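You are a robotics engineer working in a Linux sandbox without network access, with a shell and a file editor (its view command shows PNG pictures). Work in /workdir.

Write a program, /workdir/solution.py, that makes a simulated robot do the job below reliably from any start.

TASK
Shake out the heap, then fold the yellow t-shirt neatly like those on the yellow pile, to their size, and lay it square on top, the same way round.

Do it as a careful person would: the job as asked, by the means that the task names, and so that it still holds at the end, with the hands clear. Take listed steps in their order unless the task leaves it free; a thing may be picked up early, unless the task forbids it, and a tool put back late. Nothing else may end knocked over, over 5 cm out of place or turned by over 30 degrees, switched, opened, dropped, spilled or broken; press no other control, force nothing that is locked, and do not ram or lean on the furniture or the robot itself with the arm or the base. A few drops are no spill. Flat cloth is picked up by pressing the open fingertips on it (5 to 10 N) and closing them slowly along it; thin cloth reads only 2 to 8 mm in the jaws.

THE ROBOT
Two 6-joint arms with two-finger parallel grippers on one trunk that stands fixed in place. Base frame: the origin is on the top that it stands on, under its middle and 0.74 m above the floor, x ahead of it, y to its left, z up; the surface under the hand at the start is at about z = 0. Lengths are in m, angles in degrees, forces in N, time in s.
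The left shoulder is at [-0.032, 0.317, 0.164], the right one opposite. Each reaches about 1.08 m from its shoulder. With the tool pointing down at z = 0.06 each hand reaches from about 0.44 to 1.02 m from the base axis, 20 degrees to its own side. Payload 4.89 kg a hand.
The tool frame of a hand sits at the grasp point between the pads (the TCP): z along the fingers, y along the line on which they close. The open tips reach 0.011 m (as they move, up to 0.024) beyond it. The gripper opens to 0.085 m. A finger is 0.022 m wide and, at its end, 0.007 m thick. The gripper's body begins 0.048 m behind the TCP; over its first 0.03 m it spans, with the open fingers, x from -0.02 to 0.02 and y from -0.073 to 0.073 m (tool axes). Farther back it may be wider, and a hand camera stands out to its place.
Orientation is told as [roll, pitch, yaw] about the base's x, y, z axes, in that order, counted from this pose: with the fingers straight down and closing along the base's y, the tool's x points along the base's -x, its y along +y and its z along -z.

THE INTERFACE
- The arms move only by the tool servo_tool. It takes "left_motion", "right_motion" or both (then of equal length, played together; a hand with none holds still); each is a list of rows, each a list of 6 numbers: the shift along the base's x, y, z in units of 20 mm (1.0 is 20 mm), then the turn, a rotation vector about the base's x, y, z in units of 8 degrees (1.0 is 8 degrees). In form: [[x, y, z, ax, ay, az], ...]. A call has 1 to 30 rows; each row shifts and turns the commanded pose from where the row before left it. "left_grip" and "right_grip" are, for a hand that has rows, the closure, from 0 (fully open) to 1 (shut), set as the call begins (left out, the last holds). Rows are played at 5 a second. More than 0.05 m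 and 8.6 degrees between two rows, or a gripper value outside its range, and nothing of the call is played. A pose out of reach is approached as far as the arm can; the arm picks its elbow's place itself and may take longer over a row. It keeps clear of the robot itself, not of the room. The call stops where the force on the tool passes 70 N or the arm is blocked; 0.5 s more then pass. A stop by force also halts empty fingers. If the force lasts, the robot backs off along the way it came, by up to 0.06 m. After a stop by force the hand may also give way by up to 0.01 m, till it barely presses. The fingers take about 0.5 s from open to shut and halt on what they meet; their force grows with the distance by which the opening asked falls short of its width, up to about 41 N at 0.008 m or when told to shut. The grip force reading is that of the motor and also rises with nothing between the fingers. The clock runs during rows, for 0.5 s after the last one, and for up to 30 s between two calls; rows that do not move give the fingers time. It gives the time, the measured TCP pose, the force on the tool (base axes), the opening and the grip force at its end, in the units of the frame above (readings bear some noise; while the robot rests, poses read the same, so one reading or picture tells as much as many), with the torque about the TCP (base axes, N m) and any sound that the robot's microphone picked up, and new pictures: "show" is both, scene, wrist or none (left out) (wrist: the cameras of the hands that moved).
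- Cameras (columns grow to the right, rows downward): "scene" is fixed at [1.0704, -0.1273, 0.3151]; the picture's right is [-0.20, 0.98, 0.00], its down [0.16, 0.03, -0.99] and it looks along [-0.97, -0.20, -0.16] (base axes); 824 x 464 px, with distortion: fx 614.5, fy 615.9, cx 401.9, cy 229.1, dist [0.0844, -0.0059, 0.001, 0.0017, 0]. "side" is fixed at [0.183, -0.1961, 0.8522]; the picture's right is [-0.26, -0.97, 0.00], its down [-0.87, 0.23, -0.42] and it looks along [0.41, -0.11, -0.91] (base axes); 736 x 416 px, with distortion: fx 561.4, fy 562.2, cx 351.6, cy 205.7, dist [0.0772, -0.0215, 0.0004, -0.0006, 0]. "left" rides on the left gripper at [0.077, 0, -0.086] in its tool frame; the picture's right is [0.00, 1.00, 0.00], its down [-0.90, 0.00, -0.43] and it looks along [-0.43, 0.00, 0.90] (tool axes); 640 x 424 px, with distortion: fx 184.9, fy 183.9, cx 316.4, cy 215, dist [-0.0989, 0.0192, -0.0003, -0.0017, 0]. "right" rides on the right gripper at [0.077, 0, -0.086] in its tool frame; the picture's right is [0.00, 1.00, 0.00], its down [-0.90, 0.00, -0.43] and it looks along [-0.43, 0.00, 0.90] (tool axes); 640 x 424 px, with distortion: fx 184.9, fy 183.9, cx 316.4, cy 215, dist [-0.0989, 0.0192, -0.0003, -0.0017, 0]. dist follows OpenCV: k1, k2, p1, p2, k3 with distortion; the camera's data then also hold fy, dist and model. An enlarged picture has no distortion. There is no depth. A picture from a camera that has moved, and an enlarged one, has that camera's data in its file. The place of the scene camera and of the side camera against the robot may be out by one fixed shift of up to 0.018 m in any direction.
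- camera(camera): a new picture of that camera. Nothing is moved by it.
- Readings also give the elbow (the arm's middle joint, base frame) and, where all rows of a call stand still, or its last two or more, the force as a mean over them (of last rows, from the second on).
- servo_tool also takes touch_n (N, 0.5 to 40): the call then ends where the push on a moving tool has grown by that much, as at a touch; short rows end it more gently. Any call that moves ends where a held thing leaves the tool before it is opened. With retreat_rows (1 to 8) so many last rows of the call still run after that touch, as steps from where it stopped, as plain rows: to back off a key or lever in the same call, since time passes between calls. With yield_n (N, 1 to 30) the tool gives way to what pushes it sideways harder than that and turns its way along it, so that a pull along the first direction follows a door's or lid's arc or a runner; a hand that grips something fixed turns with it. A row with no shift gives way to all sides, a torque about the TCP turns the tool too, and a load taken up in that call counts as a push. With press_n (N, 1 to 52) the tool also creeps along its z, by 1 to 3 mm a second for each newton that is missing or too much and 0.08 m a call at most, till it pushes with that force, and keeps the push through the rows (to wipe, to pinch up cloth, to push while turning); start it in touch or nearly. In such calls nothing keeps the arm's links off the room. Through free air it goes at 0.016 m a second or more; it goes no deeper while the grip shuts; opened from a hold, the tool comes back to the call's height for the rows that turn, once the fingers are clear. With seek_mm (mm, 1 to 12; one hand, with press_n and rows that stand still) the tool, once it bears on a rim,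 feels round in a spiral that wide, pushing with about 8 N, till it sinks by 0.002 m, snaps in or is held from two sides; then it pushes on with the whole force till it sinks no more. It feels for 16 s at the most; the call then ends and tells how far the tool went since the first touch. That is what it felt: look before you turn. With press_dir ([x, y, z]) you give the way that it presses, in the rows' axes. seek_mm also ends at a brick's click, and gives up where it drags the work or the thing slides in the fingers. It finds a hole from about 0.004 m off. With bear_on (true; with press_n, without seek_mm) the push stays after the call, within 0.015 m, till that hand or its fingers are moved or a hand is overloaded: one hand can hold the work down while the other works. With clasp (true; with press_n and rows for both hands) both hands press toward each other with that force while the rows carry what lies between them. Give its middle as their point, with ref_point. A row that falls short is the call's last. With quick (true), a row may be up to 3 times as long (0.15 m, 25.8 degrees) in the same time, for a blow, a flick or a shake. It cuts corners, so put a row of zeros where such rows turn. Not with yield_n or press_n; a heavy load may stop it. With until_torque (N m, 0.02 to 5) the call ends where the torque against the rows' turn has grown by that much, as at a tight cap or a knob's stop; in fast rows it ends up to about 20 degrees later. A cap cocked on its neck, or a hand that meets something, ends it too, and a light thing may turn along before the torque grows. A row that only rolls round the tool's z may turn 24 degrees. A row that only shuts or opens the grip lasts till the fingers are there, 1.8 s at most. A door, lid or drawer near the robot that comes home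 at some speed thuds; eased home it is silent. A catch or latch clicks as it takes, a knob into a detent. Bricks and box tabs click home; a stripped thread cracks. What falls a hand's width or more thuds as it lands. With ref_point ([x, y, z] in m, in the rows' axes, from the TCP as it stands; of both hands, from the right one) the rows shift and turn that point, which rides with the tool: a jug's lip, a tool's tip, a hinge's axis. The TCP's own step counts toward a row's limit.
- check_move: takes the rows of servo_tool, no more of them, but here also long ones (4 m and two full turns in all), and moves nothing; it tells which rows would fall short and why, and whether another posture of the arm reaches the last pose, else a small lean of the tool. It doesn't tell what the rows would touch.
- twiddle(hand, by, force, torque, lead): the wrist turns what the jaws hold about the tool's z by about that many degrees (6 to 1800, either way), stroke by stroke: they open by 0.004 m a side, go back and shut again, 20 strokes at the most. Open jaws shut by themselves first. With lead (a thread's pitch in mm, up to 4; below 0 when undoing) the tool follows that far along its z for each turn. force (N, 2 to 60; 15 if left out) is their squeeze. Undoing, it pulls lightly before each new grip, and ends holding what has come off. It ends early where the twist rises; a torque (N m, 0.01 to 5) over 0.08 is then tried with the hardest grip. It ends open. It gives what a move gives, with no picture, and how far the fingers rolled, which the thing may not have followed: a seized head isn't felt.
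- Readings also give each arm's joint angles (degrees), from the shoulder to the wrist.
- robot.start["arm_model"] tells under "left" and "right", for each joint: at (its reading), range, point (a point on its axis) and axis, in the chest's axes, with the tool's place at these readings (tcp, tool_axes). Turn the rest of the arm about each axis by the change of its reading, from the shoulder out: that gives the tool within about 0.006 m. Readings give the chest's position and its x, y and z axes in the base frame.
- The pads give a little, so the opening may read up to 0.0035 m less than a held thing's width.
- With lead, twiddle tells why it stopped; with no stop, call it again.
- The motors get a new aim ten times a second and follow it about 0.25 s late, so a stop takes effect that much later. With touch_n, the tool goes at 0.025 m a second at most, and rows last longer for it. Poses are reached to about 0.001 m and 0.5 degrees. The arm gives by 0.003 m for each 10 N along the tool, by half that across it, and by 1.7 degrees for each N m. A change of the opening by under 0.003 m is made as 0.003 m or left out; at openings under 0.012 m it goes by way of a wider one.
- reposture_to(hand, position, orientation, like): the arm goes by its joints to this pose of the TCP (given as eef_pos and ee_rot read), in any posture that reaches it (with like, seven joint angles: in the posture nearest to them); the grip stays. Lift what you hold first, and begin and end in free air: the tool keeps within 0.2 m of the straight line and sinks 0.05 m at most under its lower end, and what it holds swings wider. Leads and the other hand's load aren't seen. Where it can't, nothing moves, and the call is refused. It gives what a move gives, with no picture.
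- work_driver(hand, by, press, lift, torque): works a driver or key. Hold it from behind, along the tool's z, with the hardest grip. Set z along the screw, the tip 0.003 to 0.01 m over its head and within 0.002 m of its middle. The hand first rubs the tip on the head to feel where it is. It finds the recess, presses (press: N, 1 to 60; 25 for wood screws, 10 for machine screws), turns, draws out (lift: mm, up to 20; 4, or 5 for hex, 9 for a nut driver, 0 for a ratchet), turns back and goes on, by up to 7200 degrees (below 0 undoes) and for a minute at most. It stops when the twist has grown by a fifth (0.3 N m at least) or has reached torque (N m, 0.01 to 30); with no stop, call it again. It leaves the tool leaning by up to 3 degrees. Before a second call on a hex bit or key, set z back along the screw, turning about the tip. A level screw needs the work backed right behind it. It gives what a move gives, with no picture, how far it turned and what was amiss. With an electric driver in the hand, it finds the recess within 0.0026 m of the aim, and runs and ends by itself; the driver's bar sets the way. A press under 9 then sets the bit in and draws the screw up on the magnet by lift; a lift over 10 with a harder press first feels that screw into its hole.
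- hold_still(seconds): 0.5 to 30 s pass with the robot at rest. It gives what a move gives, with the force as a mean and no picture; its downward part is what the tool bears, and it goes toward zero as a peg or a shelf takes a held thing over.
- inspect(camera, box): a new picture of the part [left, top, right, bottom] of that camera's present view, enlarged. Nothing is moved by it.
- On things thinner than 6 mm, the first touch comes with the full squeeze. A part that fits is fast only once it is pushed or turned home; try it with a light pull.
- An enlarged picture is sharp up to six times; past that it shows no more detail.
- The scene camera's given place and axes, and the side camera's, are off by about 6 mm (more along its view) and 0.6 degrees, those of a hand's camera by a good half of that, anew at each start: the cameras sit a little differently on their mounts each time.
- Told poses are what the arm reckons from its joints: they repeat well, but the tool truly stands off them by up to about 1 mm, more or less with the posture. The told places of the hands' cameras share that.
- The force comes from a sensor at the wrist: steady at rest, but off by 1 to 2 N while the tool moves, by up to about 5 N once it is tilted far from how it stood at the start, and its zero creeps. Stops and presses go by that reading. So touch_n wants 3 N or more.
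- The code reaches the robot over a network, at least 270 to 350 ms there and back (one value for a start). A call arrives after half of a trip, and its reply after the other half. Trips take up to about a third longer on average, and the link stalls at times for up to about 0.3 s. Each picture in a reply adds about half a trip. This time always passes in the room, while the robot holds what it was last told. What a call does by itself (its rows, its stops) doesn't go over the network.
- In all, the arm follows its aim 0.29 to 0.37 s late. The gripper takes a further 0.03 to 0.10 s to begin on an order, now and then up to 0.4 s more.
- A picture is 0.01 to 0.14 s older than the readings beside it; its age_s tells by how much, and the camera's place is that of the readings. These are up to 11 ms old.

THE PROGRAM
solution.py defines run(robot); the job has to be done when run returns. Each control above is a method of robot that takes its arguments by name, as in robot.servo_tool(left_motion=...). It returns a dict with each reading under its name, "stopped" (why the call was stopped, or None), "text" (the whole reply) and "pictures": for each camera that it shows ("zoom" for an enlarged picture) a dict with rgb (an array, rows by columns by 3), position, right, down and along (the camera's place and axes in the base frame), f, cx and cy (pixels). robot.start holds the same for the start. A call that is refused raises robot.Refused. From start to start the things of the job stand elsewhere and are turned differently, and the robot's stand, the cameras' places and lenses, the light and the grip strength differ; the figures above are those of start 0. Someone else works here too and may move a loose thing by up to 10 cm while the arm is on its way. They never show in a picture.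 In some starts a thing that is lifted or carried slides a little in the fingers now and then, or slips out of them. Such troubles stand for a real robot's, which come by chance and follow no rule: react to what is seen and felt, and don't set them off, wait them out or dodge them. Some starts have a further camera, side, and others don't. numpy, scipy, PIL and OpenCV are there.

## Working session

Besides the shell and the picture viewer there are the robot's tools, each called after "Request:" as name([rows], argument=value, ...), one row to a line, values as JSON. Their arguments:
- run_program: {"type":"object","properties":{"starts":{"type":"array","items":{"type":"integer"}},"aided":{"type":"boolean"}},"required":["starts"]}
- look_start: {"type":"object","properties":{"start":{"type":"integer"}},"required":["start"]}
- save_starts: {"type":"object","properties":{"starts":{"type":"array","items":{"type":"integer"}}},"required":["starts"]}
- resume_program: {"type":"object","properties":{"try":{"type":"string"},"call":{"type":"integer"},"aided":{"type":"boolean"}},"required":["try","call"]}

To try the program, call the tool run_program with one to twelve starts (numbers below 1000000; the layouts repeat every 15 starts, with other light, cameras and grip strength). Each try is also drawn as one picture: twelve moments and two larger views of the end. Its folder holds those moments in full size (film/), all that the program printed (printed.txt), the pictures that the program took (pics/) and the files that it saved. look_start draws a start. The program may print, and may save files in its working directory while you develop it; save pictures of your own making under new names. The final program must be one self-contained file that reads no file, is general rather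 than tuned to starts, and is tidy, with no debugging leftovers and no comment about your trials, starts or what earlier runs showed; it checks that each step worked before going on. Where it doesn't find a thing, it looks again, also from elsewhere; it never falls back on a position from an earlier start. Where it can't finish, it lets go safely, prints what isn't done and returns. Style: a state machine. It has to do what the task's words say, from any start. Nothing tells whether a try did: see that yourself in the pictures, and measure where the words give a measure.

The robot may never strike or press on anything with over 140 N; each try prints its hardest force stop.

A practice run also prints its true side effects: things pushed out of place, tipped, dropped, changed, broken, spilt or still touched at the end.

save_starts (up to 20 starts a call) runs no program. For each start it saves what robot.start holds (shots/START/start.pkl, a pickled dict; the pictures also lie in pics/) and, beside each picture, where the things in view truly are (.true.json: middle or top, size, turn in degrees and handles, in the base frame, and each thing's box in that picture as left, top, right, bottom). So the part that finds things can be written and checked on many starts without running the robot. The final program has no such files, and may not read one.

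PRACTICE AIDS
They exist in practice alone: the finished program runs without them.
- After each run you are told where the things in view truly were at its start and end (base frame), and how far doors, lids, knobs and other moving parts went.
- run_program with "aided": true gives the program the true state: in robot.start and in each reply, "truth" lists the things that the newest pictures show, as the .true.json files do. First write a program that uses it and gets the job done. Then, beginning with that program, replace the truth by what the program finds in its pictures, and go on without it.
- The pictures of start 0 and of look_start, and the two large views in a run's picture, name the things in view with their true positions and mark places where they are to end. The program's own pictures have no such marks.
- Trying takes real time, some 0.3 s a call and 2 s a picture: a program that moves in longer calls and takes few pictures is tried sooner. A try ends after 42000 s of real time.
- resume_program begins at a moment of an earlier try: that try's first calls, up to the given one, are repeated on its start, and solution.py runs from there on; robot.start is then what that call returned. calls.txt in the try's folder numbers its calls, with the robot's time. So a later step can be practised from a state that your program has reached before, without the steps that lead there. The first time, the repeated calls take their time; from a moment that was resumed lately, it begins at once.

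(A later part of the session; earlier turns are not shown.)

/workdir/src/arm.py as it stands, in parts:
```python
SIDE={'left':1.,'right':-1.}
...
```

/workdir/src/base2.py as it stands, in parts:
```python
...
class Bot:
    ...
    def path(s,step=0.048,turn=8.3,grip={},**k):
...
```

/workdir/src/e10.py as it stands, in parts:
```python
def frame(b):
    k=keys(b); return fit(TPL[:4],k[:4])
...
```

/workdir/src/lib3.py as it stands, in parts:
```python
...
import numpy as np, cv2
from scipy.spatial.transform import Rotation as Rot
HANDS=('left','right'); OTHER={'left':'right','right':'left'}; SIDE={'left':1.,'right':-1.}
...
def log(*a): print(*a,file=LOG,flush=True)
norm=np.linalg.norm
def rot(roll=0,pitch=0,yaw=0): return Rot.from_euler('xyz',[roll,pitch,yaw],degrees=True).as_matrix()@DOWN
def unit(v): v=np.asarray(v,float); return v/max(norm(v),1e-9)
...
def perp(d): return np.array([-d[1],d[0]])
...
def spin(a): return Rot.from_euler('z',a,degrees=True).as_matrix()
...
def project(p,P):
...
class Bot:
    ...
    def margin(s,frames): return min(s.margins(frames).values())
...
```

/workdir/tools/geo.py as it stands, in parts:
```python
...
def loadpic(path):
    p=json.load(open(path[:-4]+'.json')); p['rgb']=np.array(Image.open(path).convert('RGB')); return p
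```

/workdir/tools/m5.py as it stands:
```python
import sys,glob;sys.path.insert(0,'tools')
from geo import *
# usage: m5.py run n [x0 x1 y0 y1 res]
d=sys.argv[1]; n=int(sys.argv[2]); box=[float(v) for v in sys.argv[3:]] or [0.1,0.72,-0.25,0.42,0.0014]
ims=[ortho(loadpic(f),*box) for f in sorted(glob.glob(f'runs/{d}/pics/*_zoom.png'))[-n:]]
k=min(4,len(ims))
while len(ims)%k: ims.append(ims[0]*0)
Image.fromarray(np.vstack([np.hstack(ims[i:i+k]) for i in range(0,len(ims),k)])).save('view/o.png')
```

```bash
cd /workdir; grep -v "^\['clock" runs/014_start14/log.txt | cut -c1-170; python tools/m5.py 014_start14 5 -0.02 0.72 -0.35 0.4 0.0017
```

```text
{'name': 'folded yellow t-shirt', 'centre': [0.137, -0.176, 0.031], 'size': [0.189, 0.229, 0.021], 'yaw': -91.0, 'tilt': 0, 'foot_top_z': [0.021, 0.042]}
#1 t=83.8  l=[0.408,0.345,0.024] [0,0,36] w=0.0401 F=[0,0,2] r=[0.56,0.139,0.025] [0,0,37] w=0.0401 F=[0,0,3]
#2 t=85.3  l=[0.408,0.345,0.024] [0,0,36] w=0.0401 F=[-1,0,6] r=[0.56,0.139,0.025] [0,0,37] w=0.0401 F=[-1,-1,7]
#3 t=91.3  l=[0.409,0.344,0.026] [-1,0,36] w=0.0031 F=[3,-4,4] r=[0.56,0.14,0.027] [0,0,37] w=0.0041 F=[-2,2,7]
#4 t=94.3  l=[0.45,0.237,0.458] [0,0,0] w=0.0031 F=[0,-5,0] r=[0.45,-0.018,0.459] [0,0,0] w=0.0041 F=[0,6,-1]
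#5 t=95.9 stopped in row 3 (right hand): the force on the tool changed l=[0.45,0.239,0.458] [-1,0,0] w=0.0031 F=[0,-6,0] r=[0.45,-0.02,0.459] [1,0,0] w=0.0031 F=[0,6,0]
#6 t=97.8  l=[0.449,0.239,0.458] [0,0,0] w=0.0031 F=[0,-7,0] r=[0.45,-0.02,0.459] [1,0,0] w=0.0031 F=[-1,7,0]
#7 t=103.0  l=[0.629,0.234,0.031] [0,-12,0] w=0.0031 F=[-1,-3,1] r=[0.63,-0.016,0.031] [0,-13,0] w=0.0031 F=[0,4,1]
#8 t=105.2  l=[0.63,0.236,0.086] [1,-12,0] w=0.0401 F=[0,0,0] r=[0.63,-0.017,0.086] [0,-13,0] w=0.0403 F=[0,0,0]
#9 t=108.2  l=[0.431,0.122,0.385] [1,0,0] w=0.0847 F=[0,0,0] r=[0.399,-0.302,0.251] [0,0,0] w=0.0403 F=[1,0,1]
#10 inspect
   TRUTH {'own_corners': [[0.267,-0.075,0.015],[0.263,0.231,0.009],[0.556,0.241,0.004],[0.55,-0.034,0.001]],'neck': [0.683,0.104,0.002],'lies_open': 0.86,'top_z': 0.031}
fit [0.016 0.027 0.109 0.126]
#11 t=112.8  l=[0.539,0.211,0.026] [1,0,2] w=0.0401 F=[0,0,4] r=[0.26,0.224,0.026] [-1,0,2] w=0.0403 F=[0,0,2]
#12 t=114.5  l=[0.539,0.211,0.026] [1,0,2] w=0.0401 F=[-1,0,6] r=[0.26,0.224,0.024] [-1,0,2] w=0.0403 F=[0,0,5]
#13 t=116.9  l=[0.54,0.211,0.027] [1,0,2] w=0.0036 F=[-1,0,6] r=[0.262,0.223,0.026] [-1,0,2] w=0.0017 F=[1,0,8]
#14 t=119.3  l=[0.54,0.186,0.035] [36,0,2] w=0.0036 F=[-2,1,0] r=[0.263,0.15,0.035] [34,0,2] w=0.0017 F=[0,0,1]
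#15 t=121.4  l=[0.54,0.166,0.085] [36,0,2] w=0.0355 F=[-2,0,-1] r=[0.263,0.129,0.084] [34,0,2] w=0.0348 F=[0,0,1]
#16 t=124.6  l=[0.431,0.121,0.383] [1,0,0] w=0.0852 F=[0,0,0] r=[0.399,-0.3,0.25] [0,0,0] w=0.0348 F=[0,0,0]
#17 inspect
   TRUTH {'own_corners': [[0.264,-0.059,0.015],[0.274,0.179,0.022],[0.555,0.227,0.002],[0.547,-0.032,0.001]],'neck': [0.679,0.113,0.002],'lies_open': 0.79,'top_z': 0.031}
shift [-0.004  0.009]
#18 t=128.4  l=[0.266,-0.044,0.024] [1,0,2] w=0.0403 F=[-1,-1,2] r=[0.527,-0.001,0.027] [-1,0,2] w=0.0408 F=[0,0,8]
#19 t=130.0  l=[0.266,-0.044,0.023] [1,0,2] w=0.0403 F=[-2,0,8] r=[0.527,-0.001,0.027] [-1,-1,2] w=0.0408 F=[0,0,8]
#20 t=131.3  l=[0.267,-0.045,0.025] [1,0,2] w=0.0031 F=[-1,1,11] r=[0.528,-0.001,0.028] [-1,0,2] w=0.0036 F=[0,0,9]
#21 t=133.9  l=[0.264,0.032,0.037] [-34,0,2] w=0.0031 F=[2,-1,1] r=[0.527,0.004,0.036] [-35,0,2] w=0.0036 F=[1,0,0]
#22 t=135.9  l=[0.262,0.051,0.085] [-34,0,2] w=0.0353 F=[2,0,1] r=[0.526,0.025,0.085] [-35,0,2] w=0.0355 F=[1,0,0]
#23 t=138.8  l=[0.43,0.12,0.384] [1,0,0] w=0.0852 F=[0,1,0] r=[0.399,-0.3,0.25] [0,0,0] w=0.0355 F=[0,1,0]
#24 inspect
   TRUTH {'own_corners': [[0.261,0.019,0.024],[0.267,0.212,0.011],[0.556,0.229,0.001],[0.545,-0.037,0.001]],'neck': [0.681,0.088,0.002],'lies_open': 0.76,'top_z': 0.034}
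shift [ 0.002 -0.025]
#25 t=143.1  l=[0.259,0.138,0.027] [1,0,-88] w=0.0403 F=[0,0,1] r=[0.263,0.001,0.029] [0,0,92] w=0.0403 F=[0,0,4]
#26 t=144.6  l=[0.26,0.138,0.023] [1,0,-88] w=0.0403 F=[-1,1,6] r=[0.262,0.002,0.028] [-1,0,92] w=0.0408 F=[0,-1,6]
#27 t=146.0  l=[0.26,0.137,0.025] [1,0,-88] w=0.0019 F=[1,1,9] r=[0.264,0.002,0.03] [-1,0,92] w=0.0029 F=[2,0,8]
#28 t=150.8  l=[0.62,0.151,0.038] [1,0,-88] w=0.0019 F=[0,0,0] r=[0.625,0.014,0.039] [-1,0,92] w=0.0029 F=[0,0,2]
#29 t=152.8  l=[0.62,0.151,0.094] [1,0,-88] w=0.0348 F=[0,0,0] r=[0.624,0.014,0.094] [-1,0,92] w=0.0348 F=[0,0,0]
#30 t=156.2  l=[0.43,0.121,0.384] [1,0,0] w=0.0852 F=[0,0,0] r=[0.398,-0.301,0.248] [0,0,0] w=0.0348 F=[1,1,0]
#31 inspect
   TRUTH {'own_corners': [[0.642,0.031,0.006],[0.559,0.137,0.021],[0.55,0.23,0.001],[0.533,-0.044,0.001]],'neck': [0.668,0.084,0.002],'lies_open': 0.46,'top_z': 0.037}
#32 t=160.6  l=[0.448,0.55,0.249] [1,0,20] w=0.0852 F=[0,0,0] r=[0.473,0.077,0.031] [0,0,92] w=0.0509 F=[0,0,1]
#33 t=162.2  l=[0.448,0.55,0.249] [1,0,20] w=0.0852 F=[0,0,0] r=[0.473,0.076,0.025] [-1,0,92] w=0.0509 F=[0,0,4]
#34 t=164.4  l=[0.448,0.55,0.249] [1,0,20] w=0.0852 F=[0,0,0] r=[0.474,0.077,0.028] [-1,0,92] w=0.0065 F=[1,0,8]
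#35 t=171.3  l=[0.448,0.55,0.249] [1,0,20] w=0.0852 F=[0,0,0] r=[0.319,-0.144,0.329] [0,0,-66] w=0.006 F=[0,0,0]
#36 t=173.0  l=[0.448,0.55,0.249] [1,0,20] w=0.0852 F=[0,0,0] r=[0.27,-0.179,0.33] [-1,0,-91] w=0.006 F=[0,0,0]
#37 t=177.8  l=[0.448,0.55,0.249] [1,0,20] w=0.0852 F=[0,0,0] r=[0.034,-0.176,0.081] [-1,0,-91] w=0.006 F=[1,0,1]
#38 t=179.9  l=[0.448,0.55,0.249] [1,0,20] w=0.0852 F=[0,0,0] r=[0.034,-0.176,0.135] [-1,0,-91] w=0.0401 F=[0,0,0]
#39 t=182.7  l=[0.448,0.551,0.249] [1,0,20] w=0.0852 F=[0,0,0] r=[0.298,-0.178,0.298] [-1,0,-91] w=0.0852 F=[0,0,1]
#40 t=186.0  l=[0.448,0.55,0.249] [1,0,20] w=0.0852 F=[0,0,0] r=[0.215,-0.178,0.298] [-1,0,0] w=0.0852 F=[0,0,0]
#41 inspect
```

View /workdir/view/o.png

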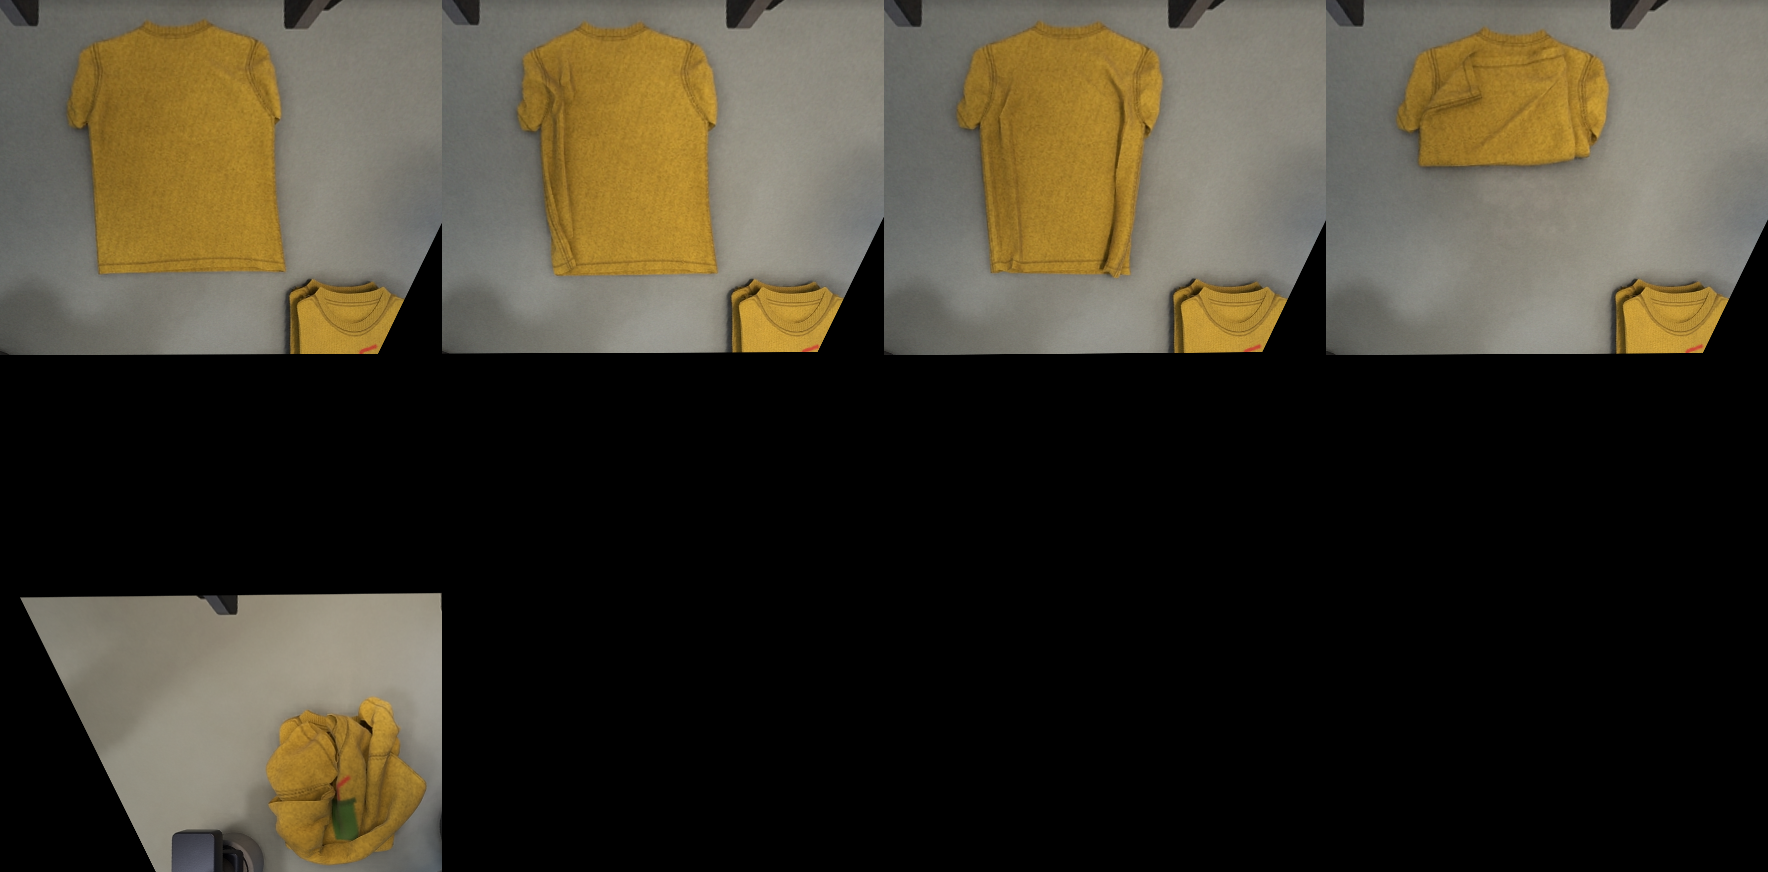

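View /workdir/runs/014_start14/film.png

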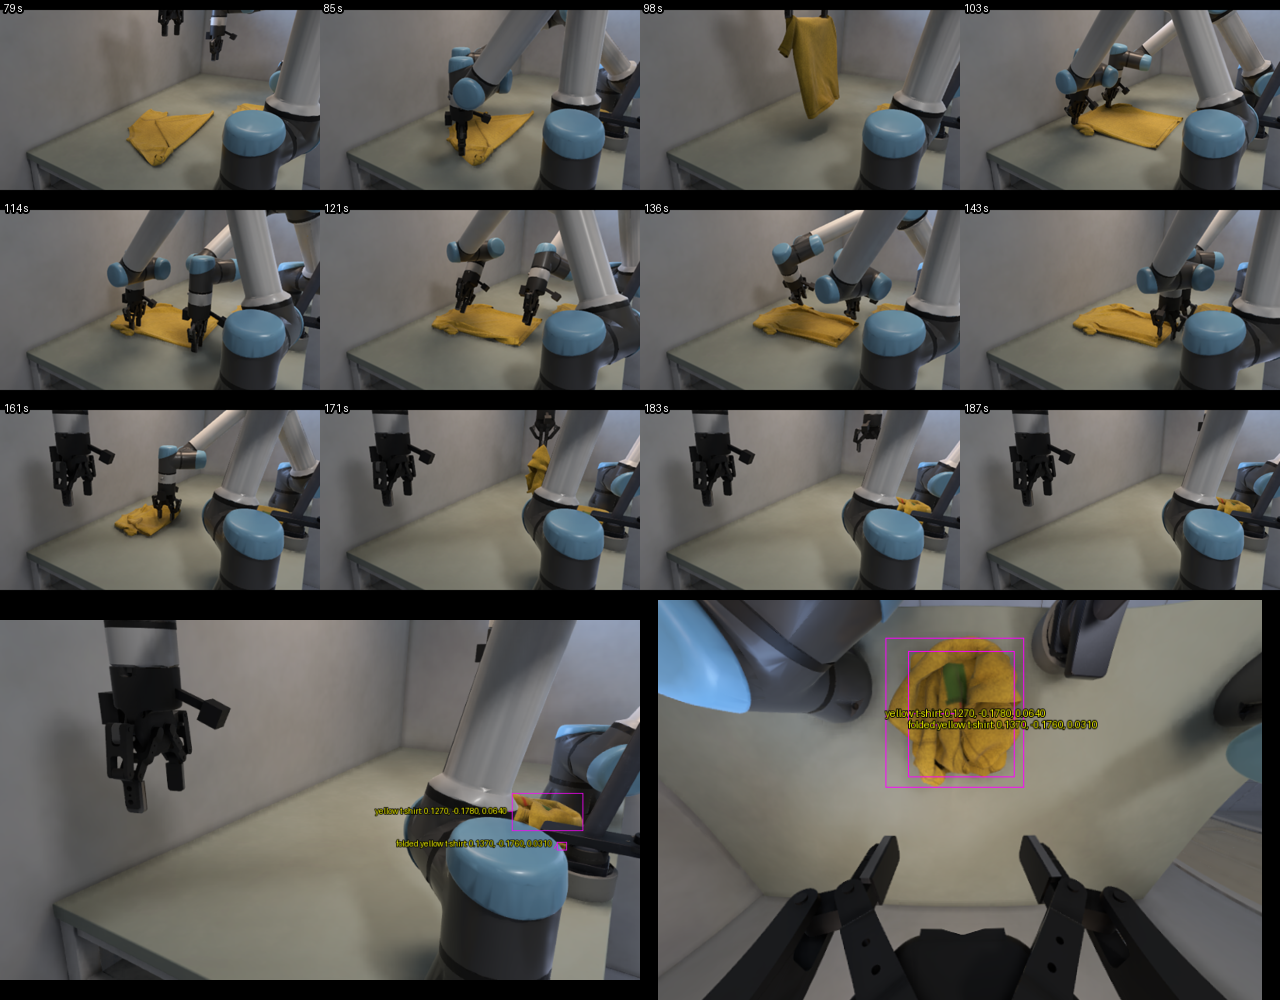

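```bash
cd /workdir
ls runs/014_start14/pics | grep png | tr '\n' ' '; python - <<'E'
import glob,numpy as np
from PIL import Image
fs=[f for f in sorted(glob.glob('/workdir/runs/014_start14/pics/*.png')) if 'zoom' not in f][-5:]
ims=[Image.open(f).convert('RGB') for f in fs]; ims=[np.array(i.resize((int(i.width*330/i.height),330))) for i in ims]
a=np.hstack(ims[:3]); b=np.hstack(ims[3:]); w=max(a.shape[1],b.shape[1])
Image.fromarray(np.vstack([np.pad(i,((0,0),(0,w-i.shape[1]),(0,0))) for i in (a,b)])).save('/workdir/view/o.png'); print(fs)
E
```

```text
050_zoom.png 060_scene.png 063_zoom.png 073_zoom.png 082_zoom.png 091_zoom.png 098_right.png 098_scene.png 099_right.png 104_zoom.png ['/workdir/runs/014_start14/pics/060_scene.png', '/workdir/runs/014_start14/pics/098_right.png', '/workdir/runs/014_start14/pics/098_scene.png', '/workdir/runs/014_start14/pics/099_right.png']
```

View /workdir/view/o.png

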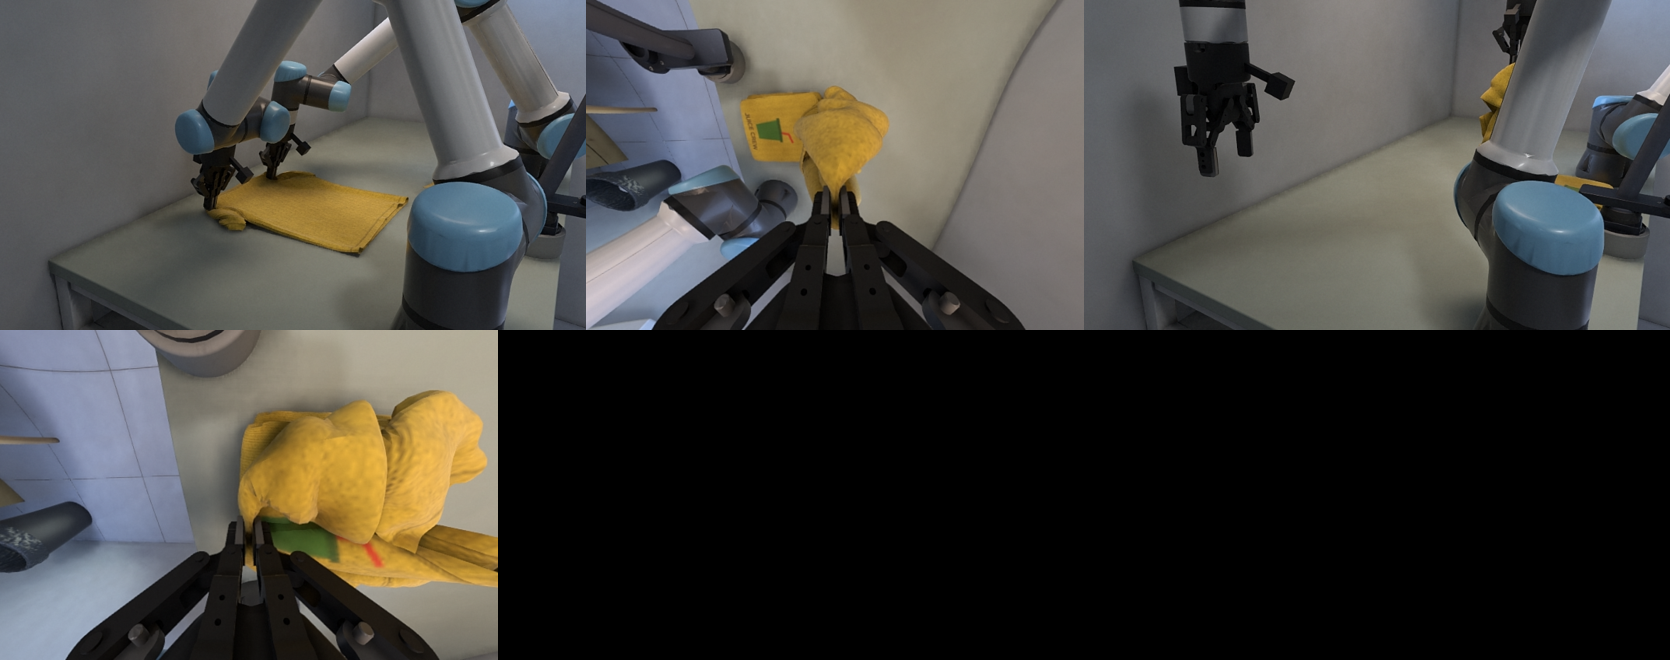

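```bash
cd /workdir
cat > /tmp/k.py <<'E'
import os; os.chdir('/tmp')
exec(open('/workdir/src/lib3.py').read())
class B(Bot):
    def __init__(s): s.walls=[(np.array([1.,0]),0.74)]
b=B(); yc=-0.176
def L(a,c): return Rot.from_rotvec([-c,a,0],degrees=True).as_matrix()
for yl,yr in ((0,0),(-90,90),(-90,-90),(90,90)):
  print('yaws',yl,yr)
  for x,z in ((0.24,0.075),(0.24,0.45),(0.14,0.2),(0.14,0.36),(0.04,0.26),(0.04,0.08)):
    res=[]
    opt={}
    for h,y in zip(HANDS,(yl,yr)):
        o=[]
        for a in range(-45,50,15):
            for c in range(-45,50,15):
                if math.hypot(a,c)>50: continue
                f=(np.array([x,yc+0.075*SIDE[h],z]),L(a,c)@rot(0,0,y)); m=b.margin([{h:f}])
                if m>0: o.append((a,c,f,m))
        opt[h]=o
    for l in opt['left']:
        for r in opt['right']:
            m=b.margin([{'left':l[2],'right':r[2]}]); res.append((min(m,0.012)-0.0001*(math.hypot(*l[:2])+math.hypot(*r[:2])),l[:2],r[:2],round(float(m),3)))
    res.sort(reverse=True); print('  ',x,z,sum(r[3]>0 for r in res),[r[1:] for r in res[:3]], 'right ok:',[r[:2] for r in opt['right'] if any(q[2]==r[:2] and q[3]>0 for q in res)] if yl==-90 and yr==90 else '')
E
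python /tmp/k.py
```

```text
yaws 0 0
   0.24 0.075 294 [((0, 0), (15, 0), 0.014), ((0, 15), (15, 0), 0.017), ((0, 15), (0, 15), 0.016)] right ok: 
   0.24 0.45 800 [((0, 0), (0, 0), 0.012), ((15, 0), (0, 0), 0.014), ((0, 15), (0, 0), 0.029)] right ok: 
   0.14 0.2 275 [((0, 15), (0, 15), 0.016), ((15, 15), (0, 15), 0.017), ((0, 15), (15, 15), 0.018)] right ok: 
   0.14 0.36 697 [((0, 0), (0, 0), 0.012), ((15, 0), (0, 0), 0.014), ((0, 15), (0, 0), 0.029)] right ok: 
   0.04 0.26 237 [((0, 0), (0, 0), 0.011), ((0, 0), (-15, 0), 0.014), ((15, 0), (0, 0), 0.011)] right ok: 
   0.04 0.08 36 [((15, 0), (-30, 15), 0.007), ((30, -15), (-30, 15), 0.008), ((30, 0), (-30, 15), 0.007)] right ok: 
yaws -90 90
   0.24 0.075 397 [((0, 0), (0, 0), 0.018), ((15, 0), (0, 0), 0.018), ((0, 15), (0, 0), 0.018)] right ok: [(-30, 30), (-15, 15), (-15, 30), (-15, 45), (0, 0), (0, 15), (0, 30), (0, 45), (15, -15), (15, 0), (15, 15), (15, 30), (15, 45), (30, -15), (30, 0), (30, 15), (30, 30), (45, -15), (45, 0), (45, 15)]
   0.24 0.45 856 [((0, 0), (0, 0), 0.044), ((15, 0), (0, 0), 0.054), ((0, 15), (0, 0), 0.074)] right ok: [(-45, -15), (-45, 0), (-45, 15), (-30, -15), (-30, 0), (-30, 15), (-30, 30), (-15, -15), (-15, 0), (-15, 15), (-15, 30), (-15, 45), (0, -45), (0, -30), (0, -15), (0, 0), (0, 15), (0, 30), (0, 45), (15, -45), (15, -30), (15, -15), (15, 0), (15, 15), (15, 30), (15, 45), (30, -30), (30, -15), (30, 0), (30, 15), (30, 30), (45, -15), (45, 0), (45, 15)]
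   0.14 0.2 296 [((0, 15), (0, 15), 0.036), ((0, 0), (-30, 15), 0.031), ((0, 0), (30, 15), 0.012)] right ok: [(-45, 15), (-30, 0), (-30, 15), (-30, 30), (-15, 0), (-15, 15), (-15, 30), (-15, 45), (0, 15), (0, 30), (0, 45), (15, 15), (15, 30), (15, 45), (30, 15), (30, 30), (45, 15)]
   0.14 0.36 756 [((0, 0), (0, 0), 0.042), ((15, 0), (0, 0), 0.054), ((0, 15), (0, 0), 0.074)] right ok: [(-45, -15), (-45, 0), (-45, 15), (-30, -30), (-30, -15), (-30, 0), (-30, 15), (-30, 30), (-15, -30), (-15, -15), (-15, 0), (-15, 15), (-15, 30), (-15, 45), (0, -15), (0, 0), (0, 15), (0, 30), (0, 45), (15, -15), (15, 0), (15, 15), (15, 30), (15, 45), (30, -30), (30, -15), (30, 0), (30, 15), (30, 30), (45, -15), (45, 0), (45, 15)]
   0.04 0.26 277 [((0, 0), (0, 0), 0.011), ((0, 0), (-15, 0), 0.045), ((15, 0), (0, 0), 0.011)] right ok: [(-45, -15), (-45, 0), (-45, 15), (-30, -15), (-30, 0), (-30, 15), (-30, 30), (-15, -15), (-15, 0), (-15, 15), (-15, 30), (-15, 45), (0, 0), (0, 15), (0, 30), (0, 45), (15, 15), (15, 30), (15, 45), (30, 30)]
   0.04 0.08 14 [((15, 0), (-30, 30), 0.014), ((30, 0), (-30, 30), 0.014), ((30, -15), (-30, 30), 0.014)] right ok: [(-30, 30), (-15, 30)]
yaws -90 -90
   0.24 0.075 228 [((0, 15), (0, 0), 0.014), ((15, 15), (0, 0), 0.017), ((-15, 15), (0, 0), 0.017)] right ok: 
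   0.24 0.45 616 [((0, 15), (0, 0), 0.014), ((0, 0), (0, -15), 0.02), ((15, 15), (0, 0), 0.017)] right ok: 
   0.14 0.2 144 [((15, 0), (-30, 0), 0.013), ((0, 15), (-30, 0), 0.025), ((0, 0), (-45, 0), 0.013)] right ok: 
   0.14 0.36 499 [((0, 15), (0, 0), 0.014), ((0, 0), (0, -15), 0.02), ((15, 15), (0, 0), 0.017)] right ok: 
   0.04 0.26 133 [((0, 15), (0, 0), 0.011), ((0, 15), (-15, 0), 0.015), ((15, 15), (0, 0), 0.011)] right ok: 
   0.04 0.08 16 [((30, 0), (-45, 15), 0.015), ((45, 0), (-45, 15), 0.016), ((45, 15), (-45, 15), 0.014)] right ok: 
yaws 90 90
   0.24 0.075 240 [((0, 15), (0, 0), 0.018), ((15, 15), (0, 0), 0.018), ((-15, 15), (0, 0), 0.018)] right ok: 
   0.24 0.45 609 [((0, 15), (0, 0), 0.02), ((0, 0), (0, -15), 0.014), ((15, 15), (0, 0), 0.024)] right ok: 
   0.14 0.2 168 [((0, 30), (0, 15), 0.016), ((15, 30), (0, 15), 0.02), ((0, 15), (-30, 15), 0.013)] right ok: 
   0.14 0.36 473 [((0, 15), (0, 0), 0.02), ((0, 0), (0, -15), 0.014), ((15, 15), (0, 0), 0.024)] right ok: 
   0.04 0.26 131 [((15, 15), (0, 0), 0.011), ((15, 15), (-15, 0), 0.017), ((30, 15), (0, 0), 0.011)] right ok: 
   0.04 0.08 8 [((15, 15), (-30, 30), 0.012), ((30, 15), (-30, 30), 0.014), ((45, 15), (-30, 30), 0.014)] right ok: 
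```

```bash
cd /workdir
cat > src/see.py <<'E'
class Top:
    """A picture redrawn as a map of the plane at height z."""
    def __init__(s,pic,c,half=0.42,z=0.004,res=0.002):
        n=int(2*half/res); s.res=res; s.o=np.array(c[:2],float)+half
        s.xy=s.world(np.stack(np.meshgrid(np.arange(n),np.arange(n)),-1))
        uv=project(pic,np.dstack([s.xy,np.full((n,n),z)])).astype(np.float32)
        s.rgb=cv2.remap(pic['rgb'],uv[...,0],uv[...,1],cv2.INTER_LINEAR)
        s.f=f=cv2.GaussianBlur(s.rgb,(0,0),0.6).astype(np.float32); m=f[...,:2].max(-1)
        s.yellow=((m-f[...,2])>0.48*m)&(m>30)
    def world(s,px): return s.o-np.asarray(px,float)[...,::-1]*s.res
    def pixel(s,xy): return ((s.o-np.asarray(xy,float)[...,:2])/s.res)[...,::-1]
    def read(s,layer,xy):
        px=s.pixel(xy); return ndimage.map_coordinates(layer,[px[...,1],px[...,0]],order=1,mode='nearest')
    def take(s,near,without=None):
        """Singles out the piece of cloth nearest to a point."""
        m=s.yellow.astype(np.uint8)
        if without is not None: cv2.fillPoly(m,[np.int32(s.pixel(without))],0)
        m=cv2.morphologyEx(m,cv2.MORPH_OPEN,np.ones((3,3)))
        cs=[c for c in cv2.findContours(m,cv2.RETR_EXTERNAL,cv2.CHAIN_APPROX_NONE)[0] if cv2.contourArea(c)*s.res**2>0.006]
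        if not cs: return False
        c=max(cs,key=lambda c:cv2.pointPolygonTest(c,tuple(map(float,s.pixel(near))),True))
        s.mask=cv2.drawContours(np.zeros_like(m),[c],0,1,-1)>0
        s.outline=s.world(c[:,0]); s.middle=s.xy[s.mask].mean(0); s.area=s.mask.sum()*s.res**2
        d=ndimage.distance_transform_edt
        s.depth=cv2.GaussianBlur(np.where(s.mask,d(s.mask)-0.5,0.5-d(~s.mask)),(0,0),1)*s.res
        ratio=s.f[...,1]/(s.f[...,0]+1); s.green=(ratio>1.35*np.median(ratio[s.mask]))&(s.depth>0.003)
        g=np.log(s.f[...,:2].sum(-1)+10); s.seams=cv2.GaussianBlur(g,(0,0),3)-cv2.GaussianBlur(g,(0,0),0.7)
        return True
    def inward(s,xy,r=0.004):
        e=np.eye(2)*r; g=np.stack([s.read(s.depth,xy+a)-s.read(s.depth,xy-a) for a in e],-1)
        return g/np.maximum(norm(g,axis=-1,keepdims=True),1e-9)
    def match(s,part):
        """Lays a piece of the shirt's outline (u across, v down) on the cloth's; gives misfit and frame."""
        pts,nrm=part; P=s.outline[::3]; N=s.inward(P,0.012); found=[]
        for k in (len(pts)//6,len(pts)//2,-len(pts)//6):
            a=np.arctan2(N[:,1],N[:,0])-math.atan2(nrm[k,1],nrm[k,0])
            M=np.stack([np.stack([np.cos(a),np.sin(a)],-1),np.stack([-np.sin(a),np.cos(a)],-1)],1)
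            O=P-pts[k]@M; X=pts@M+O[:,None]; V=nrm@M
            e=np.minimum(abs(s.read(s.depth,X+0.008*V)-0.008),0.02).mean(1)+np.minimum(abs(s.read(s.depth,X-0.008*V)+0.008),0.02).mean(1)
            found+=[(e[i],O[i],M[i]) for i in np.argsort(e)[:3]]
        best=None
        for _,O,M in found:
            for i in range(10):
                X=pts@M+O; d=s.read(s.depth,X); g=s.inward(X); c=X.mean(0); w=1/np.sqrt(1+(d/0.005)**2)
                J=np.c_[g,(X-c)[:,0]*g[:,1]-(X-c)[:,1]*g[:,0]]*w[:,None]
                t=np.linalg.solve(J.T@J+np.diag([1e-2,1e-2,1e-4]),-J.T@(d*w)); S=spin(math.degrees(t[2]))[:2,:2].T
                M=M@S; O=(O-c)@S+c+t[:2]
            X=pts@M+O; e=np.minimum(abs(s.read(s.depth,X)),0.02).mean()+0.01*(1-(s.inward(X)*(nrm@M)).sum(1)).mean()
            if not best or e<best[0]: best=(e,Frame(O,M[1]))
        return best
class Frame:
    """Shirt coordinates on the table: u across, v from the collar toward the hem."""
    def __init__(s,origin,down): s.o=np.asarray(origin,float); s.v=unit(down); s.u=-perp(s.v)
    def __call__(s,u,v): return s.o+np.multiply.outer(u,s.u)+np.multiply.outer(v,s.v)
    def of(s,xy): return (np.asarray(xy)-s.o)@np.array([s.u,s.v]).T
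def edge(half,down):
    """Points and inward normals along a mirrored polyline."""
    p=np.array([(-u,v) for u,v in half[::-1]]+half); pts=[]; nrm=[]
    for a,b in zip(p,p[1:]):
        n=round(norm(b-a)/0.008)
        pts+=[a+(b-a)*(i+0.5)/n for i in range(n)]; nrm+=[perp(unit(b-a))*down]*n
    return np.array(pts),np.array(nrm)
HEM=edge([(0.155,0),(0.157,-0.13)],-1)
NECK=edge([(0.025,0.011),(0.053,0),(0.06,0.013),(0.138,0.044)],1)
E
sed -i 's/^from scipy.spatial.transform import Rotation as Rot/from scipy import ndimage\nfrom scipy.spatial.transform import Rotation as Rot/' src/lib3.py
cat > tools/t1.py <<'E'
import sys,glob,os,time; sys.path.insert(0,'/workdir/tools'); from geo import loadpic; from PIL import Image
os.chdir('/tmp'); exec(open('/workdir/src/lib3.py').read()+open('/workdir/src/see.py').read()); os.chdir('/workdir')
fs=[]
for a in sys.argv[1:]:
    r,i=a.split(':'); fs+=[sorted(glob.glob(d+'/pics/*_zoom.png'))[int(i)] for d in sorted(glob.glob('runs/'+r))]
ims=[]
for f in fs:
    t=time.time(); T=Top(loadpic(f),[0.44,0.12],0.34)
    if not T.take([0.45,0.12],np.array([[0.262,-0.07],[0.262,-0.3],[0,-0.3],[0,-0.07]])): continue
    im=T.rgb.copy(); im[T.green]=(0,255,0); r=[]
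    for part,col in ((HEM,(255,0,0)),(NECK,(0,0,255))):
        e,W=T.match(part); r+=[(e,W)]
        for p in T.pixel(W(*part[0].T)): cv2.circle(im,tuple(np.int32(p.round())),1,col,-1)
    H,N=r[0][1],r[1][1]; u=np.linspace(-.13,.13,40)
    seam=[T.read(T.seams,H(u,u*0-v)).mean() for v in np.arange(0.01,0.03,0.002)]
    cv2.putText(im,f'{f[5:16]} h{r[0][0]*1e3:.1f} n{r[1][0]*1e3:.1f} s{max(seam):.3f}',(2,14),0,.45,(255,255,255),1)
    cv2.putText(im,f'{N.of(H.o).round(3)} A{T.area:.3f} g{T.green.sum()} {time.time()-t:.2f}s',(2,330),0,.45,(255,255,255),1); ims.append(im)
n=5
while len(ims)%n: ims.append(ims[0]*0)
Image.fromarray(np.vstack([np.hstack(ims[i:i+n]) for i in range(0,len(ims),n)])).save('view/o.png')
E
python tools/t1.py '007_start1*:2' '007_start[34589]:2' 008_start14:-1 012_start14:-4 012_start14:-3 013_start14:-1 014_start14:-5 014_start14:-3 014_start14:-2 007_start14:-1 007_start3:-1
```

```text
(no output)
```

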